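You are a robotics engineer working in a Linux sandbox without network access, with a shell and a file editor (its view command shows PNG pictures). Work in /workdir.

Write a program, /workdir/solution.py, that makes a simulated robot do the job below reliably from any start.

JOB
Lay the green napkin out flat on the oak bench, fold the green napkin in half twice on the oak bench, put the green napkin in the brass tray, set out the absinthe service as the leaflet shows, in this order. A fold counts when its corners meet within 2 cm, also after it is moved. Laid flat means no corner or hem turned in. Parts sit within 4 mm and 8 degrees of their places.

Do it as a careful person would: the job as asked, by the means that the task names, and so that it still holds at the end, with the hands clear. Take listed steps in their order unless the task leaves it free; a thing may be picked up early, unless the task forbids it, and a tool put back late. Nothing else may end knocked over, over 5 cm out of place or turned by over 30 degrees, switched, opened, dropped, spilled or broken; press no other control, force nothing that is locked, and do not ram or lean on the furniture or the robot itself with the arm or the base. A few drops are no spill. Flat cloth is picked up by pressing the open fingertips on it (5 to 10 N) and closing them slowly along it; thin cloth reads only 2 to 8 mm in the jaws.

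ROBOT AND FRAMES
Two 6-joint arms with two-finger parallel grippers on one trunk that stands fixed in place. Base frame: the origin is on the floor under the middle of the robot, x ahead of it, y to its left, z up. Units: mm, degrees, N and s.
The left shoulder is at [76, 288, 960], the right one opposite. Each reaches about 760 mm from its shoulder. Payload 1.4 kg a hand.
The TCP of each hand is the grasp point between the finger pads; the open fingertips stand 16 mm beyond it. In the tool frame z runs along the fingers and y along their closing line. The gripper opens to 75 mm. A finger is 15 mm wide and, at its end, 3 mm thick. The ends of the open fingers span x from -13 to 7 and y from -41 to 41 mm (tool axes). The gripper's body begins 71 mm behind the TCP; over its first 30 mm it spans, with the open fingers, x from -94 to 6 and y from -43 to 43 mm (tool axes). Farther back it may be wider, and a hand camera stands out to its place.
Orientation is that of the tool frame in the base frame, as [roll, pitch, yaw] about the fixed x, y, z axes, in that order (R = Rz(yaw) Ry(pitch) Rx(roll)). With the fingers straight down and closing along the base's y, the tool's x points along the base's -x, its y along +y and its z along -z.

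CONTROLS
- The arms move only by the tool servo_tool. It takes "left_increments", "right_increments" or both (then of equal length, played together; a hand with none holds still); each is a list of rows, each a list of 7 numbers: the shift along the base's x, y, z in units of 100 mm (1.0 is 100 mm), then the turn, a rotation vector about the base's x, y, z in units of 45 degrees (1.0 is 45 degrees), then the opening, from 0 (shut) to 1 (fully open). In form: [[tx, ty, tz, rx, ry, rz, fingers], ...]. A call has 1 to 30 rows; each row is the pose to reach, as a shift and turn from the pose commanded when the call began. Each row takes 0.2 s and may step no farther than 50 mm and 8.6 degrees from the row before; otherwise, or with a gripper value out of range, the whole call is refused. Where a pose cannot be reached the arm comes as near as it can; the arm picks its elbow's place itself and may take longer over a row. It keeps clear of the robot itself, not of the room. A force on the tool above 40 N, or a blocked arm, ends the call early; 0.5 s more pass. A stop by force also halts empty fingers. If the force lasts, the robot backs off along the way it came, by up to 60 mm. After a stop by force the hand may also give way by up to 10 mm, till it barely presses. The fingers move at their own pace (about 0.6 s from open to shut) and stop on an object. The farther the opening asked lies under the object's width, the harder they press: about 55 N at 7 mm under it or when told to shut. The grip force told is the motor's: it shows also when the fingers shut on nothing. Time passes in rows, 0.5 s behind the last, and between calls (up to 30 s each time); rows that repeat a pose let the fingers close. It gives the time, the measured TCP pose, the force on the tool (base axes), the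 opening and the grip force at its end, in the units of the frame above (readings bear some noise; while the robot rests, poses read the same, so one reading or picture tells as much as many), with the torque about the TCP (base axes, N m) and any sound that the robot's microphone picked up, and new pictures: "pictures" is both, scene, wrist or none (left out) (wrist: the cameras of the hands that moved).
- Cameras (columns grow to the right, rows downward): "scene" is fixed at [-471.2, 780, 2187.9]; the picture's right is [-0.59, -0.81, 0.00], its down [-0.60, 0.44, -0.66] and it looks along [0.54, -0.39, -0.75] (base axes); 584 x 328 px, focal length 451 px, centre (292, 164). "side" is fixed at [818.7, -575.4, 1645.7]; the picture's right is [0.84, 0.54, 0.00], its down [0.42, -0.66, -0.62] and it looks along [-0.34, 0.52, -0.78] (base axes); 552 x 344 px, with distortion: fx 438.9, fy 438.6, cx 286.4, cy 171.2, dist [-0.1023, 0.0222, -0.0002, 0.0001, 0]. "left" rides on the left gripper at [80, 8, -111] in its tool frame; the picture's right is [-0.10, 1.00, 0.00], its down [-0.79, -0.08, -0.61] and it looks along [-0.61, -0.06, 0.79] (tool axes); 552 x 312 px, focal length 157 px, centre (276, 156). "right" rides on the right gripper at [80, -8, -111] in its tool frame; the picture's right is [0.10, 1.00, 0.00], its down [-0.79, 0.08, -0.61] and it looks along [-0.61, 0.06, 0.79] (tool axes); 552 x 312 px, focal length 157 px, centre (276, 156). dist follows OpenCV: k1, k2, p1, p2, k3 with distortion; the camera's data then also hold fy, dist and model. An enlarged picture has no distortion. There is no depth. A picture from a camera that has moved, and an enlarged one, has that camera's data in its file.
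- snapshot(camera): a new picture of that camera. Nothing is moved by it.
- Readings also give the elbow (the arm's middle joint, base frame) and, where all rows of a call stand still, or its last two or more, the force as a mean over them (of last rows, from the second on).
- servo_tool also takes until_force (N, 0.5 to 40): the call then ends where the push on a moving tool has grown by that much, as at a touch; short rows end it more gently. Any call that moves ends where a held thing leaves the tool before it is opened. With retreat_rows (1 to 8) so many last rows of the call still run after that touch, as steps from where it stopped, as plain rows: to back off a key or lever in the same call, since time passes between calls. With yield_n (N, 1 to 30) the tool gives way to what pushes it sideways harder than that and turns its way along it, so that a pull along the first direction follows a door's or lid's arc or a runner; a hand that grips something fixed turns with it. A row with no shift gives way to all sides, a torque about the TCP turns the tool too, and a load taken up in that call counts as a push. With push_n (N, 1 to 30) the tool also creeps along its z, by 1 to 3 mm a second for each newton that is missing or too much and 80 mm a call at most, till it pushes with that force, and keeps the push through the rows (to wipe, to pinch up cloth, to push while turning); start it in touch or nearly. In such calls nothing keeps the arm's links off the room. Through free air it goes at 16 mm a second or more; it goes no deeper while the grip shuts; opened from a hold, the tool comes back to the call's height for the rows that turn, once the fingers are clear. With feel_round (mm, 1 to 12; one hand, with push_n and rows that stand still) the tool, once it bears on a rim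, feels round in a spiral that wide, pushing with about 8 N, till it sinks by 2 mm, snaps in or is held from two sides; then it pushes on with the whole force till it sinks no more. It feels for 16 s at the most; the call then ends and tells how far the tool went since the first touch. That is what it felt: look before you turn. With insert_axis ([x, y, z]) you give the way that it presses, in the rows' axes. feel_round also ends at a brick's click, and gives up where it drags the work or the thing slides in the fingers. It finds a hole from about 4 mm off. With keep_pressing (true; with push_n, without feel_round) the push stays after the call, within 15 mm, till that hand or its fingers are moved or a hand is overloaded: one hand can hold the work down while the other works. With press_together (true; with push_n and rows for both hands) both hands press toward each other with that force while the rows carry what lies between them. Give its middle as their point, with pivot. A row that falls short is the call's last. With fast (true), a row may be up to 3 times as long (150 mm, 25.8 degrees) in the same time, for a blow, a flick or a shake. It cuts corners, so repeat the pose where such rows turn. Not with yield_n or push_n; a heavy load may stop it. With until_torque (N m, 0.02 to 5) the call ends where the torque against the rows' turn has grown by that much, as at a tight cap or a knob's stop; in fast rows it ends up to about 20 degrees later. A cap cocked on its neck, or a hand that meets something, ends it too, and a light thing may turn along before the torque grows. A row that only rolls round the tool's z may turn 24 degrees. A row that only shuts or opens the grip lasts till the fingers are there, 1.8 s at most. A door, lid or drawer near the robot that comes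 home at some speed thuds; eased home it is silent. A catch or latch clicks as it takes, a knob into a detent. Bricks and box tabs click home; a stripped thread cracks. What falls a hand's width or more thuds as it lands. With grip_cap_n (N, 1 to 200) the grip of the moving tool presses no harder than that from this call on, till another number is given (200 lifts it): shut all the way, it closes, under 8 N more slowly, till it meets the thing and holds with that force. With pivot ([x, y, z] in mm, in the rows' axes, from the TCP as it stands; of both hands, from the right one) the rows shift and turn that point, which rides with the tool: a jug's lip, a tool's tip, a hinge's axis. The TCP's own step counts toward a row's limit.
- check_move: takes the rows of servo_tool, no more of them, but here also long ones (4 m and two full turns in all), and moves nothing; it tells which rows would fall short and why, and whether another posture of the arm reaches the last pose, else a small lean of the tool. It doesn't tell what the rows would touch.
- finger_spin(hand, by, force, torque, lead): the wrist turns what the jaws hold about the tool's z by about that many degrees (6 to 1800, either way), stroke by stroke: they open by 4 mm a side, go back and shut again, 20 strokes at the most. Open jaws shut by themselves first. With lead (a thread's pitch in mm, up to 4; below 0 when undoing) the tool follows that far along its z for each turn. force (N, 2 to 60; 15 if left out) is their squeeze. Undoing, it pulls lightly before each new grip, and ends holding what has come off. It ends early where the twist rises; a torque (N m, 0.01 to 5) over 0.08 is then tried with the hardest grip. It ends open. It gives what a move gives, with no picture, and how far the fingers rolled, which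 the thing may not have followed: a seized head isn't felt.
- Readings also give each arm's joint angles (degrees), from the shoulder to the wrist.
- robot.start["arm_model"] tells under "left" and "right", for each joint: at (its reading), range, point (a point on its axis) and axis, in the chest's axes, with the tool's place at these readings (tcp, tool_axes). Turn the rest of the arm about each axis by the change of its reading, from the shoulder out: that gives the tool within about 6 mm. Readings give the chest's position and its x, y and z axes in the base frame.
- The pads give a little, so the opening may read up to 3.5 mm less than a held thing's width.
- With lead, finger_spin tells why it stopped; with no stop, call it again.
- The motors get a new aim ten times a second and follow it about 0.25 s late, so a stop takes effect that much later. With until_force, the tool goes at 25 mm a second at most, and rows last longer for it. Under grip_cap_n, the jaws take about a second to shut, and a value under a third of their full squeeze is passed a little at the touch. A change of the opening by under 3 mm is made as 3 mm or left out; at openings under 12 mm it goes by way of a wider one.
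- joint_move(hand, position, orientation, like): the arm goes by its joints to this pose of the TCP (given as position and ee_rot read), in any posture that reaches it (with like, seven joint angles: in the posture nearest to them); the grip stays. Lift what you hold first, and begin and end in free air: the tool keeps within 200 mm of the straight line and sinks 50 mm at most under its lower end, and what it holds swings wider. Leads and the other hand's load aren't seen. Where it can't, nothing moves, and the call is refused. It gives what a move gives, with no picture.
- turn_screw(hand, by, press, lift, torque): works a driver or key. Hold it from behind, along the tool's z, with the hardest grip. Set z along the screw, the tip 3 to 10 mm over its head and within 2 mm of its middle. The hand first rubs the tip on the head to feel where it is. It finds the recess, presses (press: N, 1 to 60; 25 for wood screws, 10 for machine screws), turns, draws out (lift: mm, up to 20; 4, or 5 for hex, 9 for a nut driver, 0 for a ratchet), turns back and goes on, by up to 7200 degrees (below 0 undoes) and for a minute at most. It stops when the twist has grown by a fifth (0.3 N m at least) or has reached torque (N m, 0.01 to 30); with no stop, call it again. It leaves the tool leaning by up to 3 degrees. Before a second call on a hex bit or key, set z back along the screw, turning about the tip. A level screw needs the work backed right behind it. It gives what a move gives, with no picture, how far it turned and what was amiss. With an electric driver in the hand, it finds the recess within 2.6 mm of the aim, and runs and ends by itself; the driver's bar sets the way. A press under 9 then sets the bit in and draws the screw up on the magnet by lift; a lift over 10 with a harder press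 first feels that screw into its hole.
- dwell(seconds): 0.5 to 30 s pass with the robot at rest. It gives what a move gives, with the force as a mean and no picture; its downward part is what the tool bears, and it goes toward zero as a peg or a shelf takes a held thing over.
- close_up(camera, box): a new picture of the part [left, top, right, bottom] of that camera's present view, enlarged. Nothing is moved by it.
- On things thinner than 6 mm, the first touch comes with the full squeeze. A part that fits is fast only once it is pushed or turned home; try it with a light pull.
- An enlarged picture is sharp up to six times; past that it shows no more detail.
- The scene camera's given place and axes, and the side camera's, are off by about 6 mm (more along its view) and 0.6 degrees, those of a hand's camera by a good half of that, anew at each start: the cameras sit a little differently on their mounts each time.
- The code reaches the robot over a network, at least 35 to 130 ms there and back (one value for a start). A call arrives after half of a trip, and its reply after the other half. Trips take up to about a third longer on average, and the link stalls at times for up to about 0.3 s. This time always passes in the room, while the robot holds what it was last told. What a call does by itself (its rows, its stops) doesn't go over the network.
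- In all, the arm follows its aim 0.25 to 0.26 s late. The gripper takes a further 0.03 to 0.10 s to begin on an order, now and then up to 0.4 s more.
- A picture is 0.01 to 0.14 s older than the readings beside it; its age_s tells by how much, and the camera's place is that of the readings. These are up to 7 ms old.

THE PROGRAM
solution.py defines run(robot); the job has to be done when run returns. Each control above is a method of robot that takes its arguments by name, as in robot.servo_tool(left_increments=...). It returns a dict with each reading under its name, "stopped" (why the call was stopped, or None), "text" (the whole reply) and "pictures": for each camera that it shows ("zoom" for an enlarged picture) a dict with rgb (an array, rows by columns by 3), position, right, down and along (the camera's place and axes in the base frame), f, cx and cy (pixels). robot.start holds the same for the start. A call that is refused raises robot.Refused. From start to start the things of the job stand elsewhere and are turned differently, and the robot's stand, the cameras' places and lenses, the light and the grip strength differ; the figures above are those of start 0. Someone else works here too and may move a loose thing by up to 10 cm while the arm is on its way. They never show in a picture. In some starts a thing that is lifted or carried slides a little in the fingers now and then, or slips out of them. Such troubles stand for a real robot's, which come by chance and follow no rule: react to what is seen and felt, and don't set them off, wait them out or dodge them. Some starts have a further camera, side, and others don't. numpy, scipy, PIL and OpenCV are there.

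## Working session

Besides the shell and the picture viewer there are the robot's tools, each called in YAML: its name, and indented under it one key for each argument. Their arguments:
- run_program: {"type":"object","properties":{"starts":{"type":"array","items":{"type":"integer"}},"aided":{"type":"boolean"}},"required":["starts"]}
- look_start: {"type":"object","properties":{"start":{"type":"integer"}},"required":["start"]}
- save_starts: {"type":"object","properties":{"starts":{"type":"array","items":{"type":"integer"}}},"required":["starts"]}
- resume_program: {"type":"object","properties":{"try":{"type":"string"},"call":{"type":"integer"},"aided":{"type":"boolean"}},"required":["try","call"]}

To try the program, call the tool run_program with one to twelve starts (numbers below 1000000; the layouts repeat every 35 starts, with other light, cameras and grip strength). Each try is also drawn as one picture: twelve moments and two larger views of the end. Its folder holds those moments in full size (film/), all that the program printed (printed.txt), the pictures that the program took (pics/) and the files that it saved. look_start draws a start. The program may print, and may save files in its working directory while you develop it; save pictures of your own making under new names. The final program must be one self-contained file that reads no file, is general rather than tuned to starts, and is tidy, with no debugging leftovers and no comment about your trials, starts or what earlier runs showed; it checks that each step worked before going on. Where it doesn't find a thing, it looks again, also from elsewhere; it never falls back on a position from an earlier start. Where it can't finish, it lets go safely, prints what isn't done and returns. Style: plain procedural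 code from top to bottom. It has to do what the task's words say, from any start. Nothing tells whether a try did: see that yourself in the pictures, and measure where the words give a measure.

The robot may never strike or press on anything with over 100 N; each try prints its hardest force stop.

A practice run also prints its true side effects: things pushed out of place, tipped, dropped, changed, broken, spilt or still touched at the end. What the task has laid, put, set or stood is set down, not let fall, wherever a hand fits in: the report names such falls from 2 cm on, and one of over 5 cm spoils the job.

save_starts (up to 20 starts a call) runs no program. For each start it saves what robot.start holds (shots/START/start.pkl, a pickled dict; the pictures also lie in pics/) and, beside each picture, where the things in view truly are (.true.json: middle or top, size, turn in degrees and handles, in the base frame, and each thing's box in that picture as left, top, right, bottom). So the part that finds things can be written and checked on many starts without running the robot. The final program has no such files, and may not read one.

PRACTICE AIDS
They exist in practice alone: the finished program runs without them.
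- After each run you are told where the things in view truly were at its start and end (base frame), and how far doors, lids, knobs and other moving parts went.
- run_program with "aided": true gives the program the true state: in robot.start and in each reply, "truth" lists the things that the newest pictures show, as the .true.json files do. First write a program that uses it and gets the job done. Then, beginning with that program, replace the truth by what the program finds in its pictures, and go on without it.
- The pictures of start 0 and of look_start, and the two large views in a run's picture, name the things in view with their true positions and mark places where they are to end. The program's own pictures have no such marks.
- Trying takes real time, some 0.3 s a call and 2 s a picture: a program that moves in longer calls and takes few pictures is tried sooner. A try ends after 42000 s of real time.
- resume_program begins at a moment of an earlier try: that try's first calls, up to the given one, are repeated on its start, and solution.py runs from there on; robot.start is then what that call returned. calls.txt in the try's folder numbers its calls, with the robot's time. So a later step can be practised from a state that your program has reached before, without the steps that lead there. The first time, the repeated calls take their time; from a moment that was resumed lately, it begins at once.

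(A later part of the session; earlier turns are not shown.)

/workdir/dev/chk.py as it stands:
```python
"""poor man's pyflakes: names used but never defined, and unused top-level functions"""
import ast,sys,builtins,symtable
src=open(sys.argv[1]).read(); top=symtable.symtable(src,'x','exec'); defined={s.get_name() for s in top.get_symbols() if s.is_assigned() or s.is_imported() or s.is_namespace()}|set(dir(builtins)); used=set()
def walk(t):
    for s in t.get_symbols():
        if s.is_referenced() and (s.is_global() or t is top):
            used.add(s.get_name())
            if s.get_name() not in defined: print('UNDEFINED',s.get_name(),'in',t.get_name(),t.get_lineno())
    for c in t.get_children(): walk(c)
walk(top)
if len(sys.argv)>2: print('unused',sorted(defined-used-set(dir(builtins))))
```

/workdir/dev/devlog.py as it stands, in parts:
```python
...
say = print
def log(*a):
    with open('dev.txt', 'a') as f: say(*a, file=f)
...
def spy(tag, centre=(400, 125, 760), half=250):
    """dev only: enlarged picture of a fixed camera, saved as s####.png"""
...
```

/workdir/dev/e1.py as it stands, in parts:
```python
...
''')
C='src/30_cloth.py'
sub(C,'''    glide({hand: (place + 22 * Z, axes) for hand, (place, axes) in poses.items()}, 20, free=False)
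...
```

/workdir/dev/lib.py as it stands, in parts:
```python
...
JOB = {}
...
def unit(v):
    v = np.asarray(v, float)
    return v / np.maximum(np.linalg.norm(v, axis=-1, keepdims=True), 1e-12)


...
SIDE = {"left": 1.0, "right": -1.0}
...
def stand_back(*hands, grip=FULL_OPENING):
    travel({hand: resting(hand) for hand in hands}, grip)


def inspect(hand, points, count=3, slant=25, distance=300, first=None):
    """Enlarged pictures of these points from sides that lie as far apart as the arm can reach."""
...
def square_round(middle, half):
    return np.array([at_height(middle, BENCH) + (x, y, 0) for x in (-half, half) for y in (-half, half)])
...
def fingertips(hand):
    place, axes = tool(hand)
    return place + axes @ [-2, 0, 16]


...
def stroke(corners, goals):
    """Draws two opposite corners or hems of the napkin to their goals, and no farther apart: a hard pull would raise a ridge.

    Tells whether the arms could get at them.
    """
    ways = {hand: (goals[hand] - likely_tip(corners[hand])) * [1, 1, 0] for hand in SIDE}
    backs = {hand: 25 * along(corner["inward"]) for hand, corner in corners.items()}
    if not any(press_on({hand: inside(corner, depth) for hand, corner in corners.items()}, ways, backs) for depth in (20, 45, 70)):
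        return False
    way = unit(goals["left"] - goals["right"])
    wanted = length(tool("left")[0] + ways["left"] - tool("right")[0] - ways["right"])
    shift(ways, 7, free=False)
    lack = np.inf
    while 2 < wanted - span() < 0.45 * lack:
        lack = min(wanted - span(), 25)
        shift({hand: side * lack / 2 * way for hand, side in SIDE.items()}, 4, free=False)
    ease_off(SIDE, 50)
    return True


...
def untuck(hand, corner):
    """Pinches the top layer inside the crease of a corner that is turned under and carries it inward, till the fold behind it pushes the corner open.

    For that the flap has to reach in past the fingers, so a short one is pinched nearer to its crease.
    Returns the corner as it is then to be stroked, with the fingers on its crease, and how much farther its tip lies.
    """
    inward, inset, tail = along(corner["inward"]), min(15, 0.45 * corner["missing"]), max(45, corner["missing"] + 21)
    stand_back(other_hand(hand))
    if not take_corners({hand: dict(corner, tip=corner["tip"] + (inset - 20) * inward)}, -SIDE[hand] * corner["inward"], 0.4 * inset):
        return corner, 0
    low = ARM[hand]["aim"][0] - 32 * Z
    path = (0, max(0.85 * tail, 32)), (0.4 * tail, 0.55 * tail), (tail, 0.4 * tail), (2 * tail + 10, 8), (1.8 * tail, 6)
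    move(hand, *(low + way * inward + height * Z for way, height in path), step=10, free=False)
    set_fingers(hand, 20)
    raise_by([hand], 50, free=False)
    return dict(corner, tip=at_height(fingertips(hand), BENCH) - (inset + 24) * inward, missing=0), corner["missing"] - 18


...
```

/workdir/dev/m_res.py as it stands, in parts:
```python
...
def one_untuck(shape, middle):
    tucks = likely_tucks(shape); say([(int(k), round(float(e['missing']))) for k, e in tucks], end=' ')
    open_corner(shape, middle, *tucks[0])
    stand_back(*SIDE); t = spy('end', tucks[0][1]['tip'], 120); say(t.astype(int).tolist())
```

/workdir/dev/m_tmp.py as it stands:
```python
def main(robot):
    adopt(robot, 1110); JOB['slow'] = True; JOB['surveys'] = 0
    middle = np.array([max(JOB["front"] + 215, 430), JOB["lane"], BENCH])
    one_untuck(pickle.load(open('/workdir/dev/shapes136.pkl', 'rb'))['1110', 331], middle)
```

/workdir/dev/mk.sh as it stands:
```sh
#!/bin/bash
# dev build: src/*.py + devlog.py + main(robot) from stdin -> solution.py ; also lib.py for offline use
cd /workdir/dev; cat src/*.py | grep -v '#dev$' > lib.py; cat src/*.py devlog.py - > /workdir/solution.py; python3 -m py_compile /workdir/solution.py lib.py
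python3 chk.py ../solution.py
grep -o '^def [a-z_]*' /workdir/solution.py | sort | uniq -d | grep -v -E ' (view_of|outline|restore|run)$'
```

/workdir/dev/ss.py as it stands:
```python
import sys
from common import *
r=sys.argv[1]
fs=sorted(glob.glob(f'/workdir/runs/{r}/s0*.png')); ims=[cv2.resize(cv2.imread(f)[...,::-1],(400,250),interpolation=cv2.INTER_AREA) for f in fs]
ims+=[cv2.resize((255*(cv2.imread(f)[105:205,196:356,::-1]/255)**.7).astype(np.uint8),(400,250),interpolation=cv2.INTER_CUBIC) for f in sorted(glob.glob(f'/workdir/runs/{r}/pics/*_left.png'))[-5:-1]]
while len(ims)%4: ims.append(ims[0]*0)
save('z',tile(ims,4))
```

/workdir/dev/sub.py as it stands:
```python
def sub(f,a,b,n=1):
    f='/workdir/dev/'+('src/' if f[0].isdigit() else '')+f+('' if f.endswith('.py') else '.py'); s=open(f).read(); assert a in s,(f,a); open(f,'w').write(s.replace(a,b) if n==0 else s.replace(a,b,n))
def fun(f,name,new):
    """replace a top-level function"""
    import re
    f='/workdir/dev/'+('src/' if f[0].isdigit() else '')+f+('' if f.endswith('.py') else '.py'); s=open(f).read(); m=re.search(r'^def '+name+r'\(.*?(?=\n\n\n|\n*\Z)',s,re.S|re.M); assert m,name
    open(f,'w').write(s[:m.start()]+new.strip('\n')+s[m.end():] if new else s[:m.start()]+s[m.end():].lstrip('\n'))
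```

View /workdir/view/z.png

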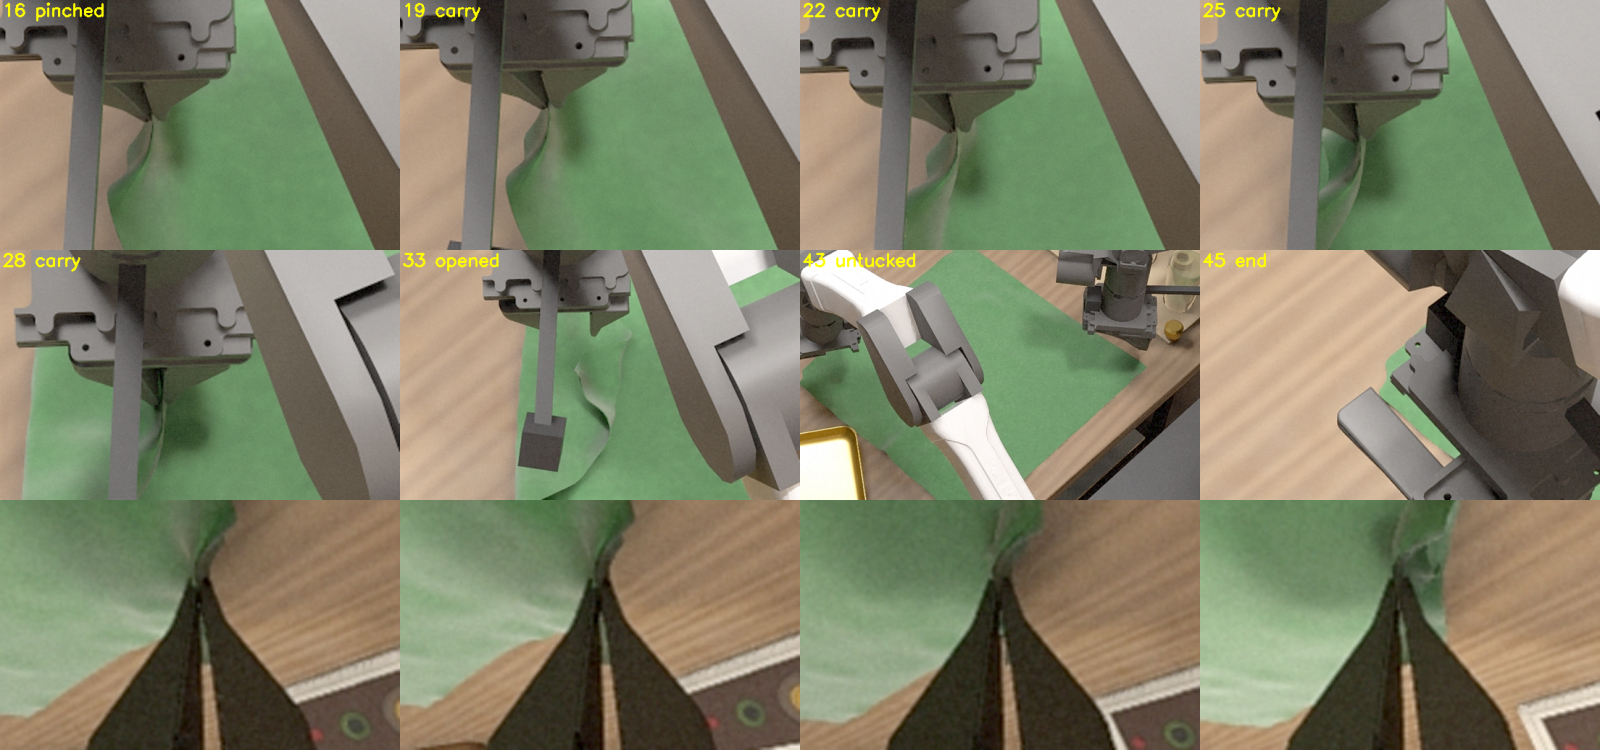

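```bash
cd /workdir/dev; python3 - <<'E'
from sub import *
f='30_cloth'
sub(f,'''    path = (0, max(0.85 * tail, 32)), (0.4 * tail, 0.55 * tail), (tail, 0.4 * tail), (2 * tail + 10, 8), (1.8 * tail, 6)
''','''    short = corner["missing"] < 25
    path = (0, 0.85 * tail), (0.4 * tail, 0.55 * tail), (tail, 0.4 * tail), (2 * tail + 10 - 15 * short, 8), (2 * tail + 10, 1) if short else (1.8 * tail, 6)
''')
sub(f,'- (inset + 24) * inward, missing=0), corner["missing"] - 18','- 39 * inward, missing=0, run_up=0 if short else 25), corner["missing"] + inset - 33')
sub(f,'backs = {hand: 25 * along','backs = {hand: corner.get("run_up", 25) * along')
sub(f,'''    way = unit(goals["left"] - goals["right"])
''','''    if JOB.get('slow'): log('   pressed', fingertips('left').round(), fingertips('right').round()); spy('pressed', fingertips('left'), 70)  #dev
    way = unit(goals["left"] - goals["right"])
''')
sub('m_res','''stand_back(*SIDE); t = spy('end', tucks[0][1]['tip'], 120); say(t.astype(int).tolist())''','''inspect('left' if tucks[0][0] > 1 else 'right', square_round(tucks[0][1]['tip'], 70), 1, 25, 330)''')
E
cat m_res.py m_tmp.py | ./mk.sh; sed -i "s|^while len|ims+=[cv2.resize(cv2.imread(f)[...,::-1],(400,250)) for f in sorted(glob.glob(f'/workdir/runs/{r}/pics/*_zoom.png'))[-1:]]\nwhile len|; /_left.png/d" ss.py
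```

```text
(no output)
```

resume_program:
  try: "136_start1110"
  call: 294
  aided: true

```text
start 1110: the program ran to its end; ended at 747 s after 46 calls; force stops 0; side effects: none; picture: runs/141_start1110/film.png
truly, at the start (base frame, mm): green napkin middle [549.0, 54.0, 758.0], its own corners [[486.0, 65.0, 736.0], [538.0, -54.0, 736.0], [542.0, 59.0, 806.0], [560.0, 176.0, 736.0]], 18% lying open; oak bench top [637.0, 170.0, 735.0], turned -90.0 degrees; linen tray top [455.0, 392.0, 739.0], turned -119.0 degrees; walnut serving plank middle [566.0, -314.0, 766.0], turned -90.0 degrees; reservoir glass middle [453.0, -185.0, 789.0], turned 175.0 degrees; small carafe middle [431.0, -276.0, 800.0], turned -21.0 degrees; absinthe miniature middle [295.0, -312.0, 784.0], turned -25.0 degrees; dripper bowl middle [364.0, -171.0, 754.0], turned 72.0 degrees; absinthe sugar cube middle [382.0, -427.0, 752.0], turned -98.0 degrees; carafe stopper middle [292.0, -187.0, 759.0], turned 112.0 degrees; stirrer middle [421.0, -425.0, 803.0], turned -90.0 degrees; absinthe board middle [451.0, -313.0, 753.0], turned -90.0 degrees; brass tray middle [455.0, 392.0, 746.0], turned -119.0 degrees
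truly, at the end (base frame, mm): green napkin middle [460.0, 77.0, 736.0], its own corners [[269.0, 247.0, 736.0], [284.0, -126.0, 736.0], [655.0, -89.0, 736.0], [634.0, 276.0, 736.0]], 96% lying open; oak bench top [637.0, 170.0, 735.0], turned -90.0 degrees; linen tray top [456.0, 434.0, 739.0], turned -122.0 degrees; walnut serving plank middle [566.0, -314.0, 766.0], turned -90.0 degrees; reservoir glass middle [330.0, -250.0, 789.0], turned 175.0 degrees; small carafe middle [431.0, -276.0, 800.0], turned -21.0 degrees; absinthe miniature middle [295.0, -312.0, 784.0], turned -25.0 degrees; dripper bowl middle [452.0, -360.0, 756.0], turned 76.0 degrees; absinthe sugar cube middle [382.0, -427.0, 752.0], turned -98.0 degrees; carafe stopper middle [292.0, -187.0, 759.0], turned 112.0 degrees; stirrer middle [421.0, -425.0, 803.0], turned -90.0 degrees; absinthe board middle [451.0, -313.0, 753.0], turned -90.0 degrees; brass tray middle [456.0, 434.0, 746.0], turned -122.0 degrees; absinthe leaflet middle [884.0, 317.0, 868.0], turned -87.0 degrees
[(2, 12)] untuck l 12 [366 373 372 365]
```

```bash
cd /workdir/dev; python3 ss.py 141_start1110; grep -v "renewed" ../runs/141_start1110/dev.txt | cut -c1-170 | tail -13
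```

```text
carry #22 [[258, 248, 736], [285, -123, 736], [656, -95, 736], [578, 213, 747]] 0.95 782.0
   tips [561. 183. 757.]
carry #25 [[258, 248, 736], [285, -123, 736], [656, -95, 736], [566, 199, 743]] 0.93 775.0
   tips [534. 153. 747.]
carry #28 [[258, 248, 736], [285, -123, 736], [656, -95, 736], [538, 166, 737]] 0.9 765.0
opened #33 [[259, 249, 736], [285, -123, 736], [656, -95, 736], [541, 165, 741]] 0.9 753.0
   stroke 11 [ 87. 107.] left lean 12 body->163 cam->58 q=[  22.   52.   85.   31.   91. -100.] 0 [-1. -2.] right lean 0 body->-180 cam->-140 q=[ 40.  35. 116.  29.  90. 
   pressed [535. 156. 736.] [ 287. -108.  737.]
pressed #38 [[259, 249, 736], [285, -124, 736], [656, -95, 736], [549, 165, 737]] 0.9 753.0
   pulled 9 4
   pulled 4 2
untucked #44 [[269, 247, 736], [284, -126, 736], [655, -89, 736], [634, 276, 736]] 0.96 744.0
   sides [366. 373. 373. 366.] diag [512. 533.] h [0. 0. 0. 0.]
```

View /workdir/view/z.png

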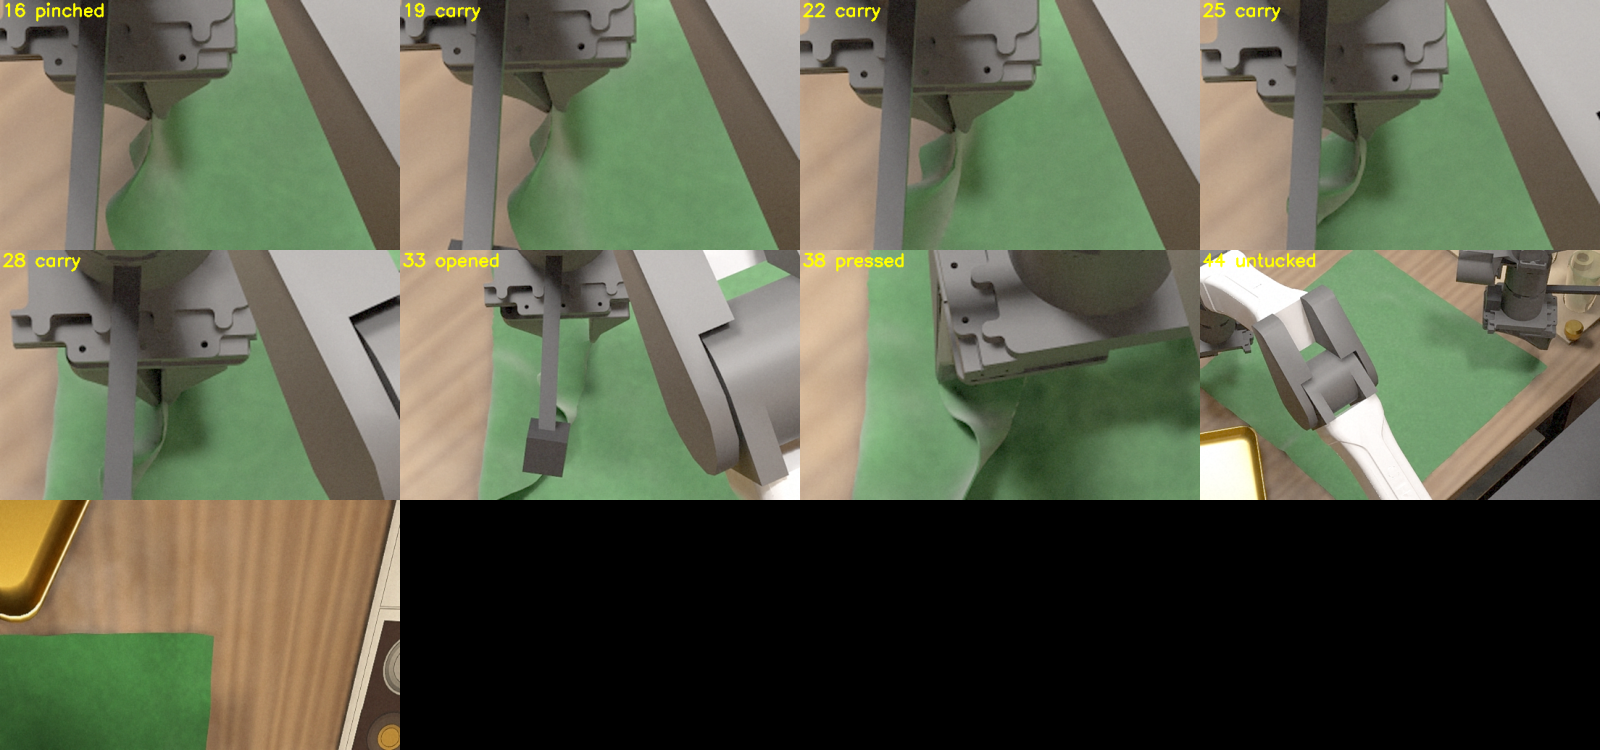

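```bash
cd /workdir/dev; cat src/35_fold.py
```

```text
# ---------------------------------------------------------------- folding

def crease_ends(corners, inside):
    """The spots for both hands, a little inside the middles of the napkin's left and right hems."""
    middles = (corners + np.roll(corners, 1, 0)) / 2
    first = np.argmax(middles[:, 1])
    way = unit(middles[first] - middles[first - 2])
    return {"left": middles[first] - inside * way, "right": middles[first - 2] + inside * way}


def hem_distances(hand, spot, across):
    """How far this hand's camera shows the far hem, the near hem and its own side's hem to be from a spot at the crease's end."""
    view, inward, asides = look(hand), -SIDE[hand] * across, np.arange(40, 130, 4)
    ends = [edge_distance(view, spot, way * np.cross(across, Z), -way * SIDE[hand] * asides, 100, 240) for way in (1, -1)]
    log('   hems', hand, np.round(ends, 1))  #dev
    return *ends, edge_distance(view, spot, -inward, np.r_[-asides, asides], -25, 50)


def off_middle(hand, across, advance=0):
    """How far the fingertips have to go ahead to stand so far beyond the middle between the near hem and the far hem."""
    far, near, _ = hem_distances(hand, fingertips(hand), across)
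    return np.nan_to_num((far - near) / 2 + advance)


def take_crease(corners):
    """Pinches the flat napkin at both ends of its middle line. Tells whether both halves hang evenly from the hands; if not, they let go again.

    A hand from which one half hangs longer aims farther towards that half from then on.
    """
    inside = 16
    spots = crease_ends(corners, inside)
    across = unit(spots["left"] - spots["right"])
    ahead = np.cross(across, Z)
    axes = {hand: min((pointing(heading(across), lean) for lean in range(-30, 31, 6)),
                      key=lambda axes: strain(hand, at_height(spot + 8 * SIDE[hand] * across, BENCH + 12), axes, alone=True) + 100 * (1 + axes[2, 2]))
            for hand, spot in spots.items()}
    travel({hand: (at_height(spots[hand], BENCH + 85), axes[hand]) for hand in SIDE}, grip=50)
    t0 = nap('before')  #dev
    for hand, side in SIDE.items():
        far, near, edge = hem_distances(hand, spots[hand], across)
        if np.isnan(far + near + edge):
            return False
        spots[hand] = spots[hand] + ((far - near) / 2 + ARM[hand]["advance"]) * ahead + (edge - inside) * side * across
    astray = list(SIDE)
    for last in (False, False, False, True):
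        set_down({hand: (touching(spots[hand], axes[hand], 50), axes[hand]) for hand in astray}, 4, 2.5)
        errors = {hand: off_middle(hand, across, ARM[hand]["advance"]) for hand in astray}
        say('set', *[h[0] + str(int(2 * (e - ARM[h]['advance']))) for h, e in errors.items()], end=' ')  #dev
        astray = [hand for hand, error in errors.items() if abs(error) > 2.3]
        if last or not astray:
            break
        spots.update({hand: fingertips(hand) + errors[hand] * ahead for hand in astray})
        ease_off(astray, 12)
    work_fingers({hand: 0 * Z for hand in SIDE}, 15)
    grip_ruck(SIDE)
    log('   moved', ((nap('pinched') - t0) @ ahead).round(), [ARM[h]['opening'] for h in SIDE])  #dev
    raise_by(SIDE, 15, free=False)
    errors = {hand: off_middle(hand, across) for hand in SIDE}
    say('tent', [int(2 * e) for e in errors.values()], end=' '); mark('pinched')  #dev
    uneven = [hand for hand in SIDE if abs(errors[hand]) > 6]
    if all(map(holds, SIDE)) and not uneven:
        return True
    for hand in uneven:
        ARM[hand]["advance"] += 4 * np.sign(errors[hand])
    raise_by(SIDE, -20, 10, free=False)
    open_on_bench({hand: 0 * Z for hand in SIDE}, 70)
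    return False


def trailing(crease, tilt):
    """Tool axes that close across a crease of this heading, their tips tilted towards its right."""
    return turn(-tilt * along(crease)) @ pointing(crease)


def lay_over():
    """The first fold: lifts the napkin by its middle line and lays both halves down together, their hems to the far side.

    The hems meet the bench at a very shallow slope, so that even curled corners are swept out.
    """
    half = span() / 2
    lifted = {hand: (at_height(ARM[hand]["aim"][0], BENCH + 212), ARM[hand]["aim"][1]) for hand in SIDE}
    steps = (635, 192, 10), (630, 178, 10), (470, 149, 10), (400, 90, 20), (338, 20, 30), (323, 12, 30)
    stops = [lifted] + [{hand: (np.array([x, JOB["lane"] + 15 + side * half, BENCH + 16 + height]), trailing(90, tilt)) for hand, side in SIDE.items()}
                        for x, height, tilt in steps]
    carry(stops[:2], 20); stops = stops[2:]; t = nap('hung'); log('   hang', 167, [(fingertips(h)[2] - t[length(t - fingertips(h)) < 250, 2]).round() for h in SIDE])  #dev
    carry(stops, 20)


def leave_crease(hand):
    shift({hand: 6 * Z}, grip=46, free=False)
    shift({hand: 35 * Z - 40 * X}, 12, free=False)
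    raise_by([hand], 80)


def mismatch(middle):
    """By what angle round the middle the upper corners are short of the lower ones, and how much farther out they are; None if they can't be told apart."""
    shape = outline(inspect("right", square_round(middle + (190, -160, 0), 100), 2, 20, 290))
    if shape is None:
        return None
    upper, lower = (at_height(farthest(shape[0], way) - middle, 0) for way in (-12, -74))
    say('mis', round(heading(upper) - heading(lower), 1), round(length(upper) - length(lower)), end='; '); log('   tips', (upper + middle)[:2], (lower + middle)[:2]); show('left', 'roll'); nap('rolling')  #dev
    return (heading(upper) - heading(lower) - 1.6, length(upper) - length(lower)) if 15 < length(upper - lower) < 130 else None


def roll_over():
    """The second fold: the left hand swings its end of the crease low round the middle, till the corners that trail after it meet the others.

    Tells whether the hand kept its hold.
    """
    start, end = ARM["left"]["aim"][0], ARM["right"]["aim"][0]
    middle = (start + end) / 2 - 2 * X
    first, angle, radius = heading(start - middle), 165, length(end - middle) + 8

    def stop(angle, height, radius):
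        return {"left": (middle + np.sqrt(radius ** 2 - height ** 2) * along(first - angle) + height * Z, trailing(90 - angle, np.interp(angle, [0, 45], [30, -35])))}

    stops = [stop(now, np.interp(now, [0, 25, 135, angle], [0, 40, 40, 16]), np.interp(now, [0, angle], [length(start - middle), radius]))
             for now in np.linspace(0, angle, 17)[1:]]
    carry(stops[:6], 15)
    leave_crease("right")
    stand_back("right")
    carry(stops[6:], 15)
    mark('rolling')  #dev
    short = 183 - angle
    for spare in (6.5, 0):
        short, out = mismatch(middle) or (short, 0)
        change = np.clip(-1.2 * out, -18, 18) * (abs(out) > 3)
        swing = short - spare - 0.15 * change
        carry([stop(angle + share * swing, 14 + up, radius + share ** 0.3 * change) for share, up in ((0.5, 6 + abs(change)), (1, 0))], 8)
        angle, radius, short = angle + swing, radius + change, spare
    carry([stop(angle, 6, radius)], 8)
    held = holds("left")
    stand_back("right")
    show('left', 'rolled'); mark('rolled')  #dev
    leave_crease("left")
    return held


def is_quarter(shape):
    """Tells whether this outline is that of the napkin folded twice with its corners together."""
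    corners = bounding_corners(shape)
    sides, short = length(corners - np.roll(corners, 1, 0))[:2], cdist(corners, shape[0]).min(1)
    log('   quarter?', sides.round(), short.round(), round(area(shape[0]) / sides.prod(), 3)); say('box', sides.astype(int), int(short.max()), end='; ')  #dev
    return sides.min() > NAPKIN / 2 - 9 and sides.max() < NAPKIN / 2 + 18 and short.max() < 18


def fold_twice(shape):
    """Folds the flat napkin in half twice. Returns its outline then."""
    if take_crease(four_corners(shape)):
        lay_over()
        t = spy('strip'); say('strip', length(t - np.roll(t, 1, 0)).astype(int), end='; '); mark('strip')  #dev
        if all(map(holds, SIDE)) and roll_over():
            say('fold', spread(spy('quarter', (400, JOB['lane'] - 60, 750), 180)), end='; '); mark('quarter')  #dev
            return find_napkin(np.array([402, JOB["lane"] - 78, BENCH]), 130)
        set_fingers(list(SIDE), 60)
        raise_by(SIDE, 60)
    return find_napkin(np.array([420, JOB["lane"], BENCH]), 220)


def fold_napkin(heap):
    """Lays the napkin, which lies round there, out flat and folds it, anew if its corners do not meet. Returns its outline."""
    shape, first = find_napkin(heap, 160), None
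    for _ in range(4):
        if _ and area(shape[0]) < 0.56 * NAPKIN ** 2 and not JOB.get('refold'): return shape  #dev
        shape = spread_napkin(shape, first)
        JOB['shape'] = shape; mark('flat'); say('FLAT', end='; ')  #dev
        shape = fold_twice(shape)
        if is_quarter(shape):
            return shape
        first = napkin_ends(shape)[1] if area(shape[0]) < 0.56 * NAPKIN ** 2 else None
    raise Unfinished("the napkin's corners do not meet")


# ---------------------------------------------------------------- the tray

def see_tray(near):
    """The tray's middle and heading, seen by the left hand from over this place, or from elsewhere."""
    for middle, half in ((near, 190), (near, 280), (np.array([400, 420, BENCH]), 330)):
        middle, yaw, score = find_tray(inspect("left", square_round(middle, half), 2, 18, 2.1 * half))
        log('   tray', middle.round(), yaw, round(score, 2))  #dev
        if score > 0.3:
            return middle, yaw
    raise Unfinished("the tray is not to be seen")


def rim_posts(middle, yaw):
    edge = np.linspace(-1, 1, 8)
    return [(*(middle + 120 * (i * along(yaw) + j * along(yaw + 90)))[:2], 8, TRAY_RIM) for i in edge for j in edge if max(abs(i), abs(j)) == 1]


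def slide_tray(goal):
    """Draws the tray along the bench to the goal, with the shut fingers hooked behind its wall where that turns it toward its first heading."""
    for margin in (20, 20, 25, 30, 40, None):
        middle, yaw = JOB["tray"]
        way = (goal - middle) * [1, 1, 0]
        if length(way) < (margin or 45):
            return
        if not margin:
            raise Unfinished("the tray does not slide")
        normal = along(yaw + 90 * round((heading(way) - yaw) / 90))
        follows = 1 - np.exp(-length(way) / 177)  # the share by which a drawn thing lines up with the pull
        spin = np.clip(wrap(JOB["home"][1] - yaw, 90), -20 * follows, 20 * follows)
        hook = along(heading(way) - spin / follows)
        hook = 113 * normal + np.cross(Z, normal) * np.clip(113 * np.cross(normal, hook)[2] / (normal @ hook), -90, 90)
        wall, way = at_height(middle, 765) + hook, way + turn(follows * wrap(heading(way) - heading(hook)) * Z) @ hook - hook
        axes = min((pointing(heading(normal) + spin, lean) for spin in (90, -90) for lean in (0, -12, 12, -24, 24)),
                   key=lambda axes: sum(strain("left", spot, axes) for spot in (wall, wall + way)) + 100 * (1 + axes[2, 2]))
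        travel({"left": (wall - 13 * normal + 90 * Z, axes)}, grip=0)
        raise_by(["left"], -90, 20)
        move("left", wall + way + 9 * unit(way), step=12, free=False)
        show('left', 'slid')  #dev
        shift({"left": 8 * Z - 12 * unit(way)}, 10, free=False)
        raise_by(["left"], 90)
        JOB["tray"] = see_tray(goal)


def parking_place(middle, yaw):
    """Where the tray is out of the lane and clear of the other things."""
    y = max(middle[1], JOB["lane"] + 228 + 120 * abs(along(yaw)).sum())
    posts = np.array(JOB["posts"])
    for x in np.arange(max(middle[0], JOB["front"] + 170), max(JOB["front"] + 110, 320), -10):
        if (cdist(np.array(rim_posts(np.array([x, y, 0]), yaw))[:, :2], posts[:, :2]) - posts[:, 2]).min() > 15:
            break
    return np.array([x, y, TRAY_RIM])


def take_closed_corner(tip, inward):
    """Pins the folded napkin inside its closed corner with one finger and sweeps the corner up against it with the other."""
    width = 50
    spot = tip + (35 - width / 2) * along(inward)
    axes = turn(4 * along(inward - 90)) @ stances({"left": (spot, [inward], JOB["tray"][0], -20)})[0]["left"]
    pose = touching(spot, axes, 0) + 2 * Z, axes
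    travel({"left": (pose[0] + 80 * Z, axes)}, grip=width)
    set_down({"left": pose}, 4, 3)
    work_fingers({"left": (width - 15) / 2 * along(inward)}, 15)
    raise_by(["left"], 0.5, push=-2 * Z, free=False)
    set_fingers("left", 0, grip_cap_n=6)
    say('bite', ARM['left']['opening'], end='/'); jaws(['left'], 'bite')  #dev
    grip_ruck(["left"])
    say(ARM['left']['opening'], end=' ')  #dev
    return holds("left")


def trailed(path, bearing):
    """The headings that the towed napkin's diagonal takes at the points of this path."""
    bearings = []
    for step in np.diff(path, axis=0):
        bearing += np.degrees(np.sin(np.radians(heading(step) - bearing)) * length(step) / 140)
        bearings.append(bearing)
    return np.array(bearings)


def tow(bearing, middle, yaw):
    """Draws the folded napkin, low and by the corner that the left hand holds, over the rim and square into the tray."""
    place, axes = ARM["left"]["aim"]
    arrival = 103 + wrap(yaw + 45 - 103, 90)
    start, end = at_height(place, 0), at_height(middle, 0) + 103 * along(arrival + 5)
    shares = np.linspace(0, 1, 25)[:, None]
    paths = [(1 - shares) ** 2 * start + 2 * shares * (1 - shares) * (end - arm * length(end - start) * along(arrival + lead)) + shares ** 2 * end
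             for lead in range(-60, 61) for arm in [np.interp(lead, [25, 60], [0.5, 0.95])]]
    path = min(paths, key=lambda path: abs(trailed(path, bearing)[-1] + 6 - arrival))
    heights = np.interp(np.arange(1, 25), [0, 3, 20, 24], [16, 45, 45, 18])
    log('   tow', arrival, trailed(path, bearing)[::4].round(), path[::4, :2].round().tolist())  #dev
    carry([{"left": (at_height(point, BENCH + 16 + height), turn((now - bearing) * Z) @ axes)}
           for point, height, now in zip(path[1:], heights, trailed(path, bearing))][2::3], 14)
    return arrival


def tuck_in(corners, middle, yaw):
    """Presses the shut fingers on that corner of the folded napkin which lies farthest out of the tray, and draws it in."""
    sides = along(np.array([yaw, yaw + 90]))
    offsets = (corners - middle) @ sides.T
    offset = offsets[abs(offsets).max(1).argmax()]
    spot = next(spot for spot in np.linspace(offset, offsets.mean(0), 20)[4:] if abs(spot).max() < 95)
    spot, way = at_height(middle, BENCH) + spot @ sides, (np.sign(offset) * NAPKIN / 4 - offset) @ sides
    axes = dragging("left", [spot, spot + way])[0]
    travel({"left": (touching(spot, axes, 0) + 70 * Z, axes)}, grip=0)
    raise_by(["left"], -58, 15, free=False)
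    raise_by(["left"], -6, push=-3 * Z, free=False)
    shift({"left": 0.85 * way}, 7, free=False)
    ease_off(["left"], 70)


def put_in_tray(shape):
    """Takes the folded napkin into the tray and sees that it lies inside it."""
    bearing = 135
    stand_back("right")
    for _ in range(5):
        JOB["tray"] = middle, yaw = see_tray(JOB["tray"][0])
        corners = four_corners(shape)
        near, reach = corners.mean(0), abs((shape[0] - middle) @ along(np.array([yaw, yaw + 90])).T).max()
        log('   in tray?', round(reach)); is_quarter(shape) if _ else None  #dev
        if reach < TRAY[0] / 2:
            return
        if length(near - middle) < 75:
            tuck_in(corners, middle, yaw)
        else:
            tip = corners[np.argmax(corners @ along(bearing))]
            bearing = heading(tip - near)
            if take_closed_corner(tip, bearing + 180):
                mark('took')  #dev
                bearing = tow(bearing, middle, yaw)
            set_fingers("left", 40)
            shift({"left": 25 * Z + 10 * along(bearing)}, 12, free=False)
            raise_by(["left"], 90)
            near = fingertips("left") - 110 * along(bearing)
        say('tow', spread(spy('tray', middle, 180)), end='; '); mark('towed')  #dev
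        shape = outline(inspect("left", square_round(near, 170), 2, 20, 380)) or find_napkin(np.array([400, JOB["lane"] + 100, BENCH]), 260)
    raise Unfinished("the napkin is not wholly in the tray")
```

```bash
cd /workdir/dev; diff -r src_136 src | head -400
```

```text
diff -r src_136/30_cloth.py src/30_cloth.py
32c32
< def set_down(poses, force, margin=6):
---
> def set_down(poses, force, margin):
81c81
< def pinch(grips, width=50, force=3.5):
---
> def pinch(grips, width=50, force=3.5, margin=6):
89c89
<         set_down(poses, force + extra)
---
>         set_down(poses, force + extra, margin)
179c179
< def take_corners(corners, way=45, width=50):
---
> def take_corners(corners, way=45, margin=6):
181c181
<     grips, cost = corner_grips(corners, way, width)
---
>     grips, cost = corner_grips(corners, way)
185c185
<     return cost < 150 and pinch(grips, width)
---
>     return cost < 150 and pinch(grips, margin=margin)
222a223
> PATIENCE = 36  # after so many surveys, a napkin that does not lie flat is given up
226a228
>     JOB["surveys"] += 1
254,255c256,260
< def napkin_end(shape, corner):
<     """The end of the nearly open napkin at a corner of its bounds. An end too blunt for a tip is a crease, with so much cloth missing beyond it."""
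---
> def napkin_end(shape, corner, wary):
>     """The end of the nearly open napkin at a corner of its bounds.
> 
>     An end too blunt for a tip is a crease, with so much cloth missing beyond it; to the wary, so is one that might only be curled.
>     """
262c267,268
<     if np.ptp(aside[deep < deep.min() + 12]) < 43 or shortfall(shape, tip) < 8.5:
---
>     width = np.ptp(aside[deep < deep.min() + 12])
>     if width < 39 or not wary and (width < 43 or shortfall(shape, tip) < 8.5):
266c272
<     return dict(tip=crease - 5 * along(inward), inward=inward, fault=BLUNT, sharp=False, askew=0, missing=missing)
---
>     return dict(tip=crease - 5 * along(inward), inward=inward, fault=BLUNT, sharp=False, askew=0, missing=max(missing, 8.5))
269c275
< def napkin_ends(shape):
---
> def napkin_ends(shape, wary=False):
272c278
<     return [napkin_end(shape, corner) for corner in np.roll(corners, -np.argmin(corners @ [1, 1, 0]), 0)]
---
>     return [napkin_end(shape, corner, wary) for corner in np.roll(corners, -np.argmin(corners @ [1, 1, 0]), 0)]
499c505
<     backs = {hand: 25 * along(corner["inward"]) for hand, corner in corners.items()}
---
>     backs = {hand: corner.get("run_up", 25) * along(corner["inward"]) for hand, corner in corners.items()}
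501a508
>     if JOB.get('slow'): log('   pressed', fingertips('left').round(), fingertips('right').round()); spy('pressed', fingertips('left'), 70)  #dev
521c528
< def smooth_out(shape, middle):
---
> def smooth_out(shape, middle, least):
523a531
>     It has to cover at least that share of its full area to begin with, and more after each stroke.
527c535
<     for count, least in enumerate((0.66, 0.72, 0.76, 0.84, 0.92, 0.96, 0.96)):
---
>     for count, least in enumerate((least, least + 0.06, 0.76, 0.84, 0.92, 0.96, 0.96)):
556a565
>     For that the flap has to reach in past the fingers, so a short one is pinched nearer to its crease.
559c568
<     inward, tail = along(corner["inward"]), corner["missing"] + 21
---
>     inward, inset, tail = along(corner["inward"]), min(15, 0.45 * corner["missing"]), max(45, corner["missing"] + 21)
561c570
<     if not take_corners({hand: dict(corner, tip=corner["tip"] - 5 * inward)}, -SIDE[hand] * corner["inward"]):
---
>     if not take_corners({hand: dict(corner, tip=corner["tip"] + (inset - 20) * inward)}, -SIDE[hand] * corner["inward"], 0.4 * inset):
564c573,578
<     path = (0, max(0.85 * tail, 32)), (0.4 * tail, 0.55 * tail), (tail, 0.4 * tail), (2 * tail + 10, 8), (1.8 * tail, 6)
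---
>     short = corner["missing"] < 25
>     path = (0, 0.85 * tail), (0.4 * tail, 0.55 * tail), (tail, 0.4 * tail), (2 * tail + 10 - 15 * short, 8), (2 * tail + 10, 1) if short else (1.8 * tail, 6)
>     log('   pinched at', fingertips(hand).round(), corner['tip'].round()); spy('pinched', at_height(fingertips(hand), 750), 70); JOB['robot'].snapshot(camera=hand)  #dev
>     if JOB.get('slow'):  #dev
>         for way, height in path[:-1]: move(hand, low + way * inward + height * Z, step=10, free=False); log('   tips', fingertips(hand).round()); spy('carry', at_height(fingertips(hand), 750), 70); JOB['robot'].snapshot(camera=hand)  #dev
>         path = path[-1:]  #dev
569c583,591
<     return dict(corner, tip=at_height(fingertips(hand), BENCH) - 39 * inward, missing=0), tail - 39
---
>     return dict(corner, tip=at_height(fingertips(hand), BENCH) - 39 * inward, missing=0, run_up=0 if short else 25), corner["missing"] + inset - 33
> 
> 
> def waviness(shape, start, end):
>     """How wavy an outline is from one of its corners to the next."""
>     first, last = cdist([start, end], shape[0]).argmin(1)
>     strays = length(shape[0] - ndimage.gaussian_filter1d(shape[0], 12, axis=0, mode="wrap"))
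>     return np.roll(strays, -first)[40:max(41, (last - first) % len(strays) - 40)].mean()
> 
570a593,594
> def likely_tucks(shape):
>     """The places at which the nearly open napkin may be turned under, the likeliest first: each is a corner's number and the crease there.
572,573c596,599
< def with_turned_hem(ends):
<     """These four corners; if one side is too short, its near end stands for the crease along which the next hem is turned under."""
---
>     If one side is too short, the hem at one of its ends is turned under, and most likely the wavier one.
>     """
>     ends = napkin_ends(shape)
>     tucks = sorted(((k, end) for k, end in enumerate(napkin_ends(shape, wary=True)) if end["missing"]), key=lambda tuck: -ends[tuck[0]]["missing"])
575,581c601,621
<     sides = length(np.roll(tips, -1, 0) - tips)
<     near, far = sorted((sides.argmin(), (sides.argmin() + 1) % 4), key=lambda k: tips[k] @ along(-20))
<     if NAPKIN - sides.min() > 11 and not any(end["missing"] for end in ends):
<         inward = heading(unit(tips[far] - tips[near]) + 0.4 * along(ends[near]["inward"]))
<         tip = tips[near] + 15 * along(ends[near]["inward"]) - 16 * along(inward)
<         ends[near] = dict(ends[near], tip=tip, inward=inward, missing=NAPKIN - sides.min())
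<     return ends
---
>     lacks = NAPKIN - length(tips - np.roll(tips, 1, 0))
>     k = lacks.argmax()
>     hems = (waviness(shape, tips[k], tips[k - 3]), k, k - 1), (waviness(shape, tips[k - 2], tips[k - 1]), (k - 1) % 4, k)
>     if lacks[k] > 11 and not any(end["missing"] for end in ends):
>         for _, near, far in sorted(hems, reverse=True):
>             inward = heading(unit(tips[far] - tips[near]) + 0.4 * along(ends[near]["inward"]))
>             tip = tips[near] + 15 * along(ends[near]["inward"]) - 16 * along(inward)
>             tucks.append((near, dict(ends[near], tip=tip, inward=inward, missing=lacks[k])))
>     return [(k, end) for k, end in tucks if end["missing"] < 90]
> 
> 
> def open_corner(shape, middle, k, crease):
>     """Opens what is turned under along this crease at the napkin's corner number k, and draws that corner's diagonal out again."""
>     ends, pair = napkin_ends(shape), DIAGONALS[k % 2]
>     ends[k] = crease
>     goals = square_for(np.array([likely_tip(end) for end in ends]), middle)
>     JOB['shape'] = shape; mark('tucked')  #dev
>     ends[k], beyond = untuck("left" if k > 1 else "right", crease)
>     goals[k] += beyond * along(crease["inward"])
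>     stroke({hand: ends[j] for hand, j in zip(SIDE, pair)}, dict(zip(SIDE, goals[list(pair)])))
>     t = spy('untucked', (420, JOB['lane'], 760), 290); corners_(t); say(length(t - np.roll(t, 1, 0)).astype(int), end=' ')  #dev
586,600c626,633
<     opened = []
<     while True:
<         shape = smooth_out(shape, middle)
<         ends = with_turned_hem(napkin_ends(shape))
<         tucked = [k for k, end in enumerate(ends) if 0 < end["missing"] < 90 and opened.count(k) < 2]
<         if lies_flat(shape) or not tucked or len(opened) > 3 or area(shape[0]) < 0.8 * NAPKIN ** 2:
<             return shape
<         k = min(tucked, key=opened.count)
<         pair, goals = DIAGONALS[k % 2], square_for(np.array([likely_tip(end) for end in ends]), middle)
<         JOB['shape'] = shape; mark('tucked')  #dev
<         ends[k], beyond = untuck("left" if k > 1 else "right", ends[k])
<         goals[k] += beyond * along(ends[k]["inward"])
<         stroke({hand: ends[j] for hand, j in zip(SIDE, pair)}, dict(zip(SIDE, goals[list(pair)])))
<         corners_(spy('untucked', (420, JOB['lane'], 760), 290))  #dev
<         shape, opened = find_napkin(middle, 210), opened + [k]
---
>     shape, opened = smooth_out(shape, middle, 0.66), []
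>     while len(opened) < 4 and JOB["surveys"] < PATIENCE and area(shape[0]) > 0.8 * NAPKIN ** 2 and not lies_flat(shape):
>         tucks = [(k, crease) for k, crease in likely_tucks(shape) if opened.count(k) < 2 + (napkin_ends(shape)[k]["missing"] > 0)]
>         if not tucks:
>             break
>         open_corner(shape, middle, *tucks[0])
>         shape, opened = smooth_out(find_napkin(middle, 210), middle, 0.56), opened + [tucks[0][0]]
>     return shape
611c644
<         if side is None:
---
>         if side is None or JOB["surveys"] >= PATIENCE:
diff -r src_136/60_run.py src/60_run.py
11c11
<     JOB.update(front=front_edge(views), others=pale_posts(views), things={}, seated=[], blocked=[], tray=find_tray(views)[:2],
---
>     JOB.update(front=front_edge(views), others=pale_posts(views), things={}, seated=[], blocked=[], surveys=0, tray=find_tray(views)[:2],
```

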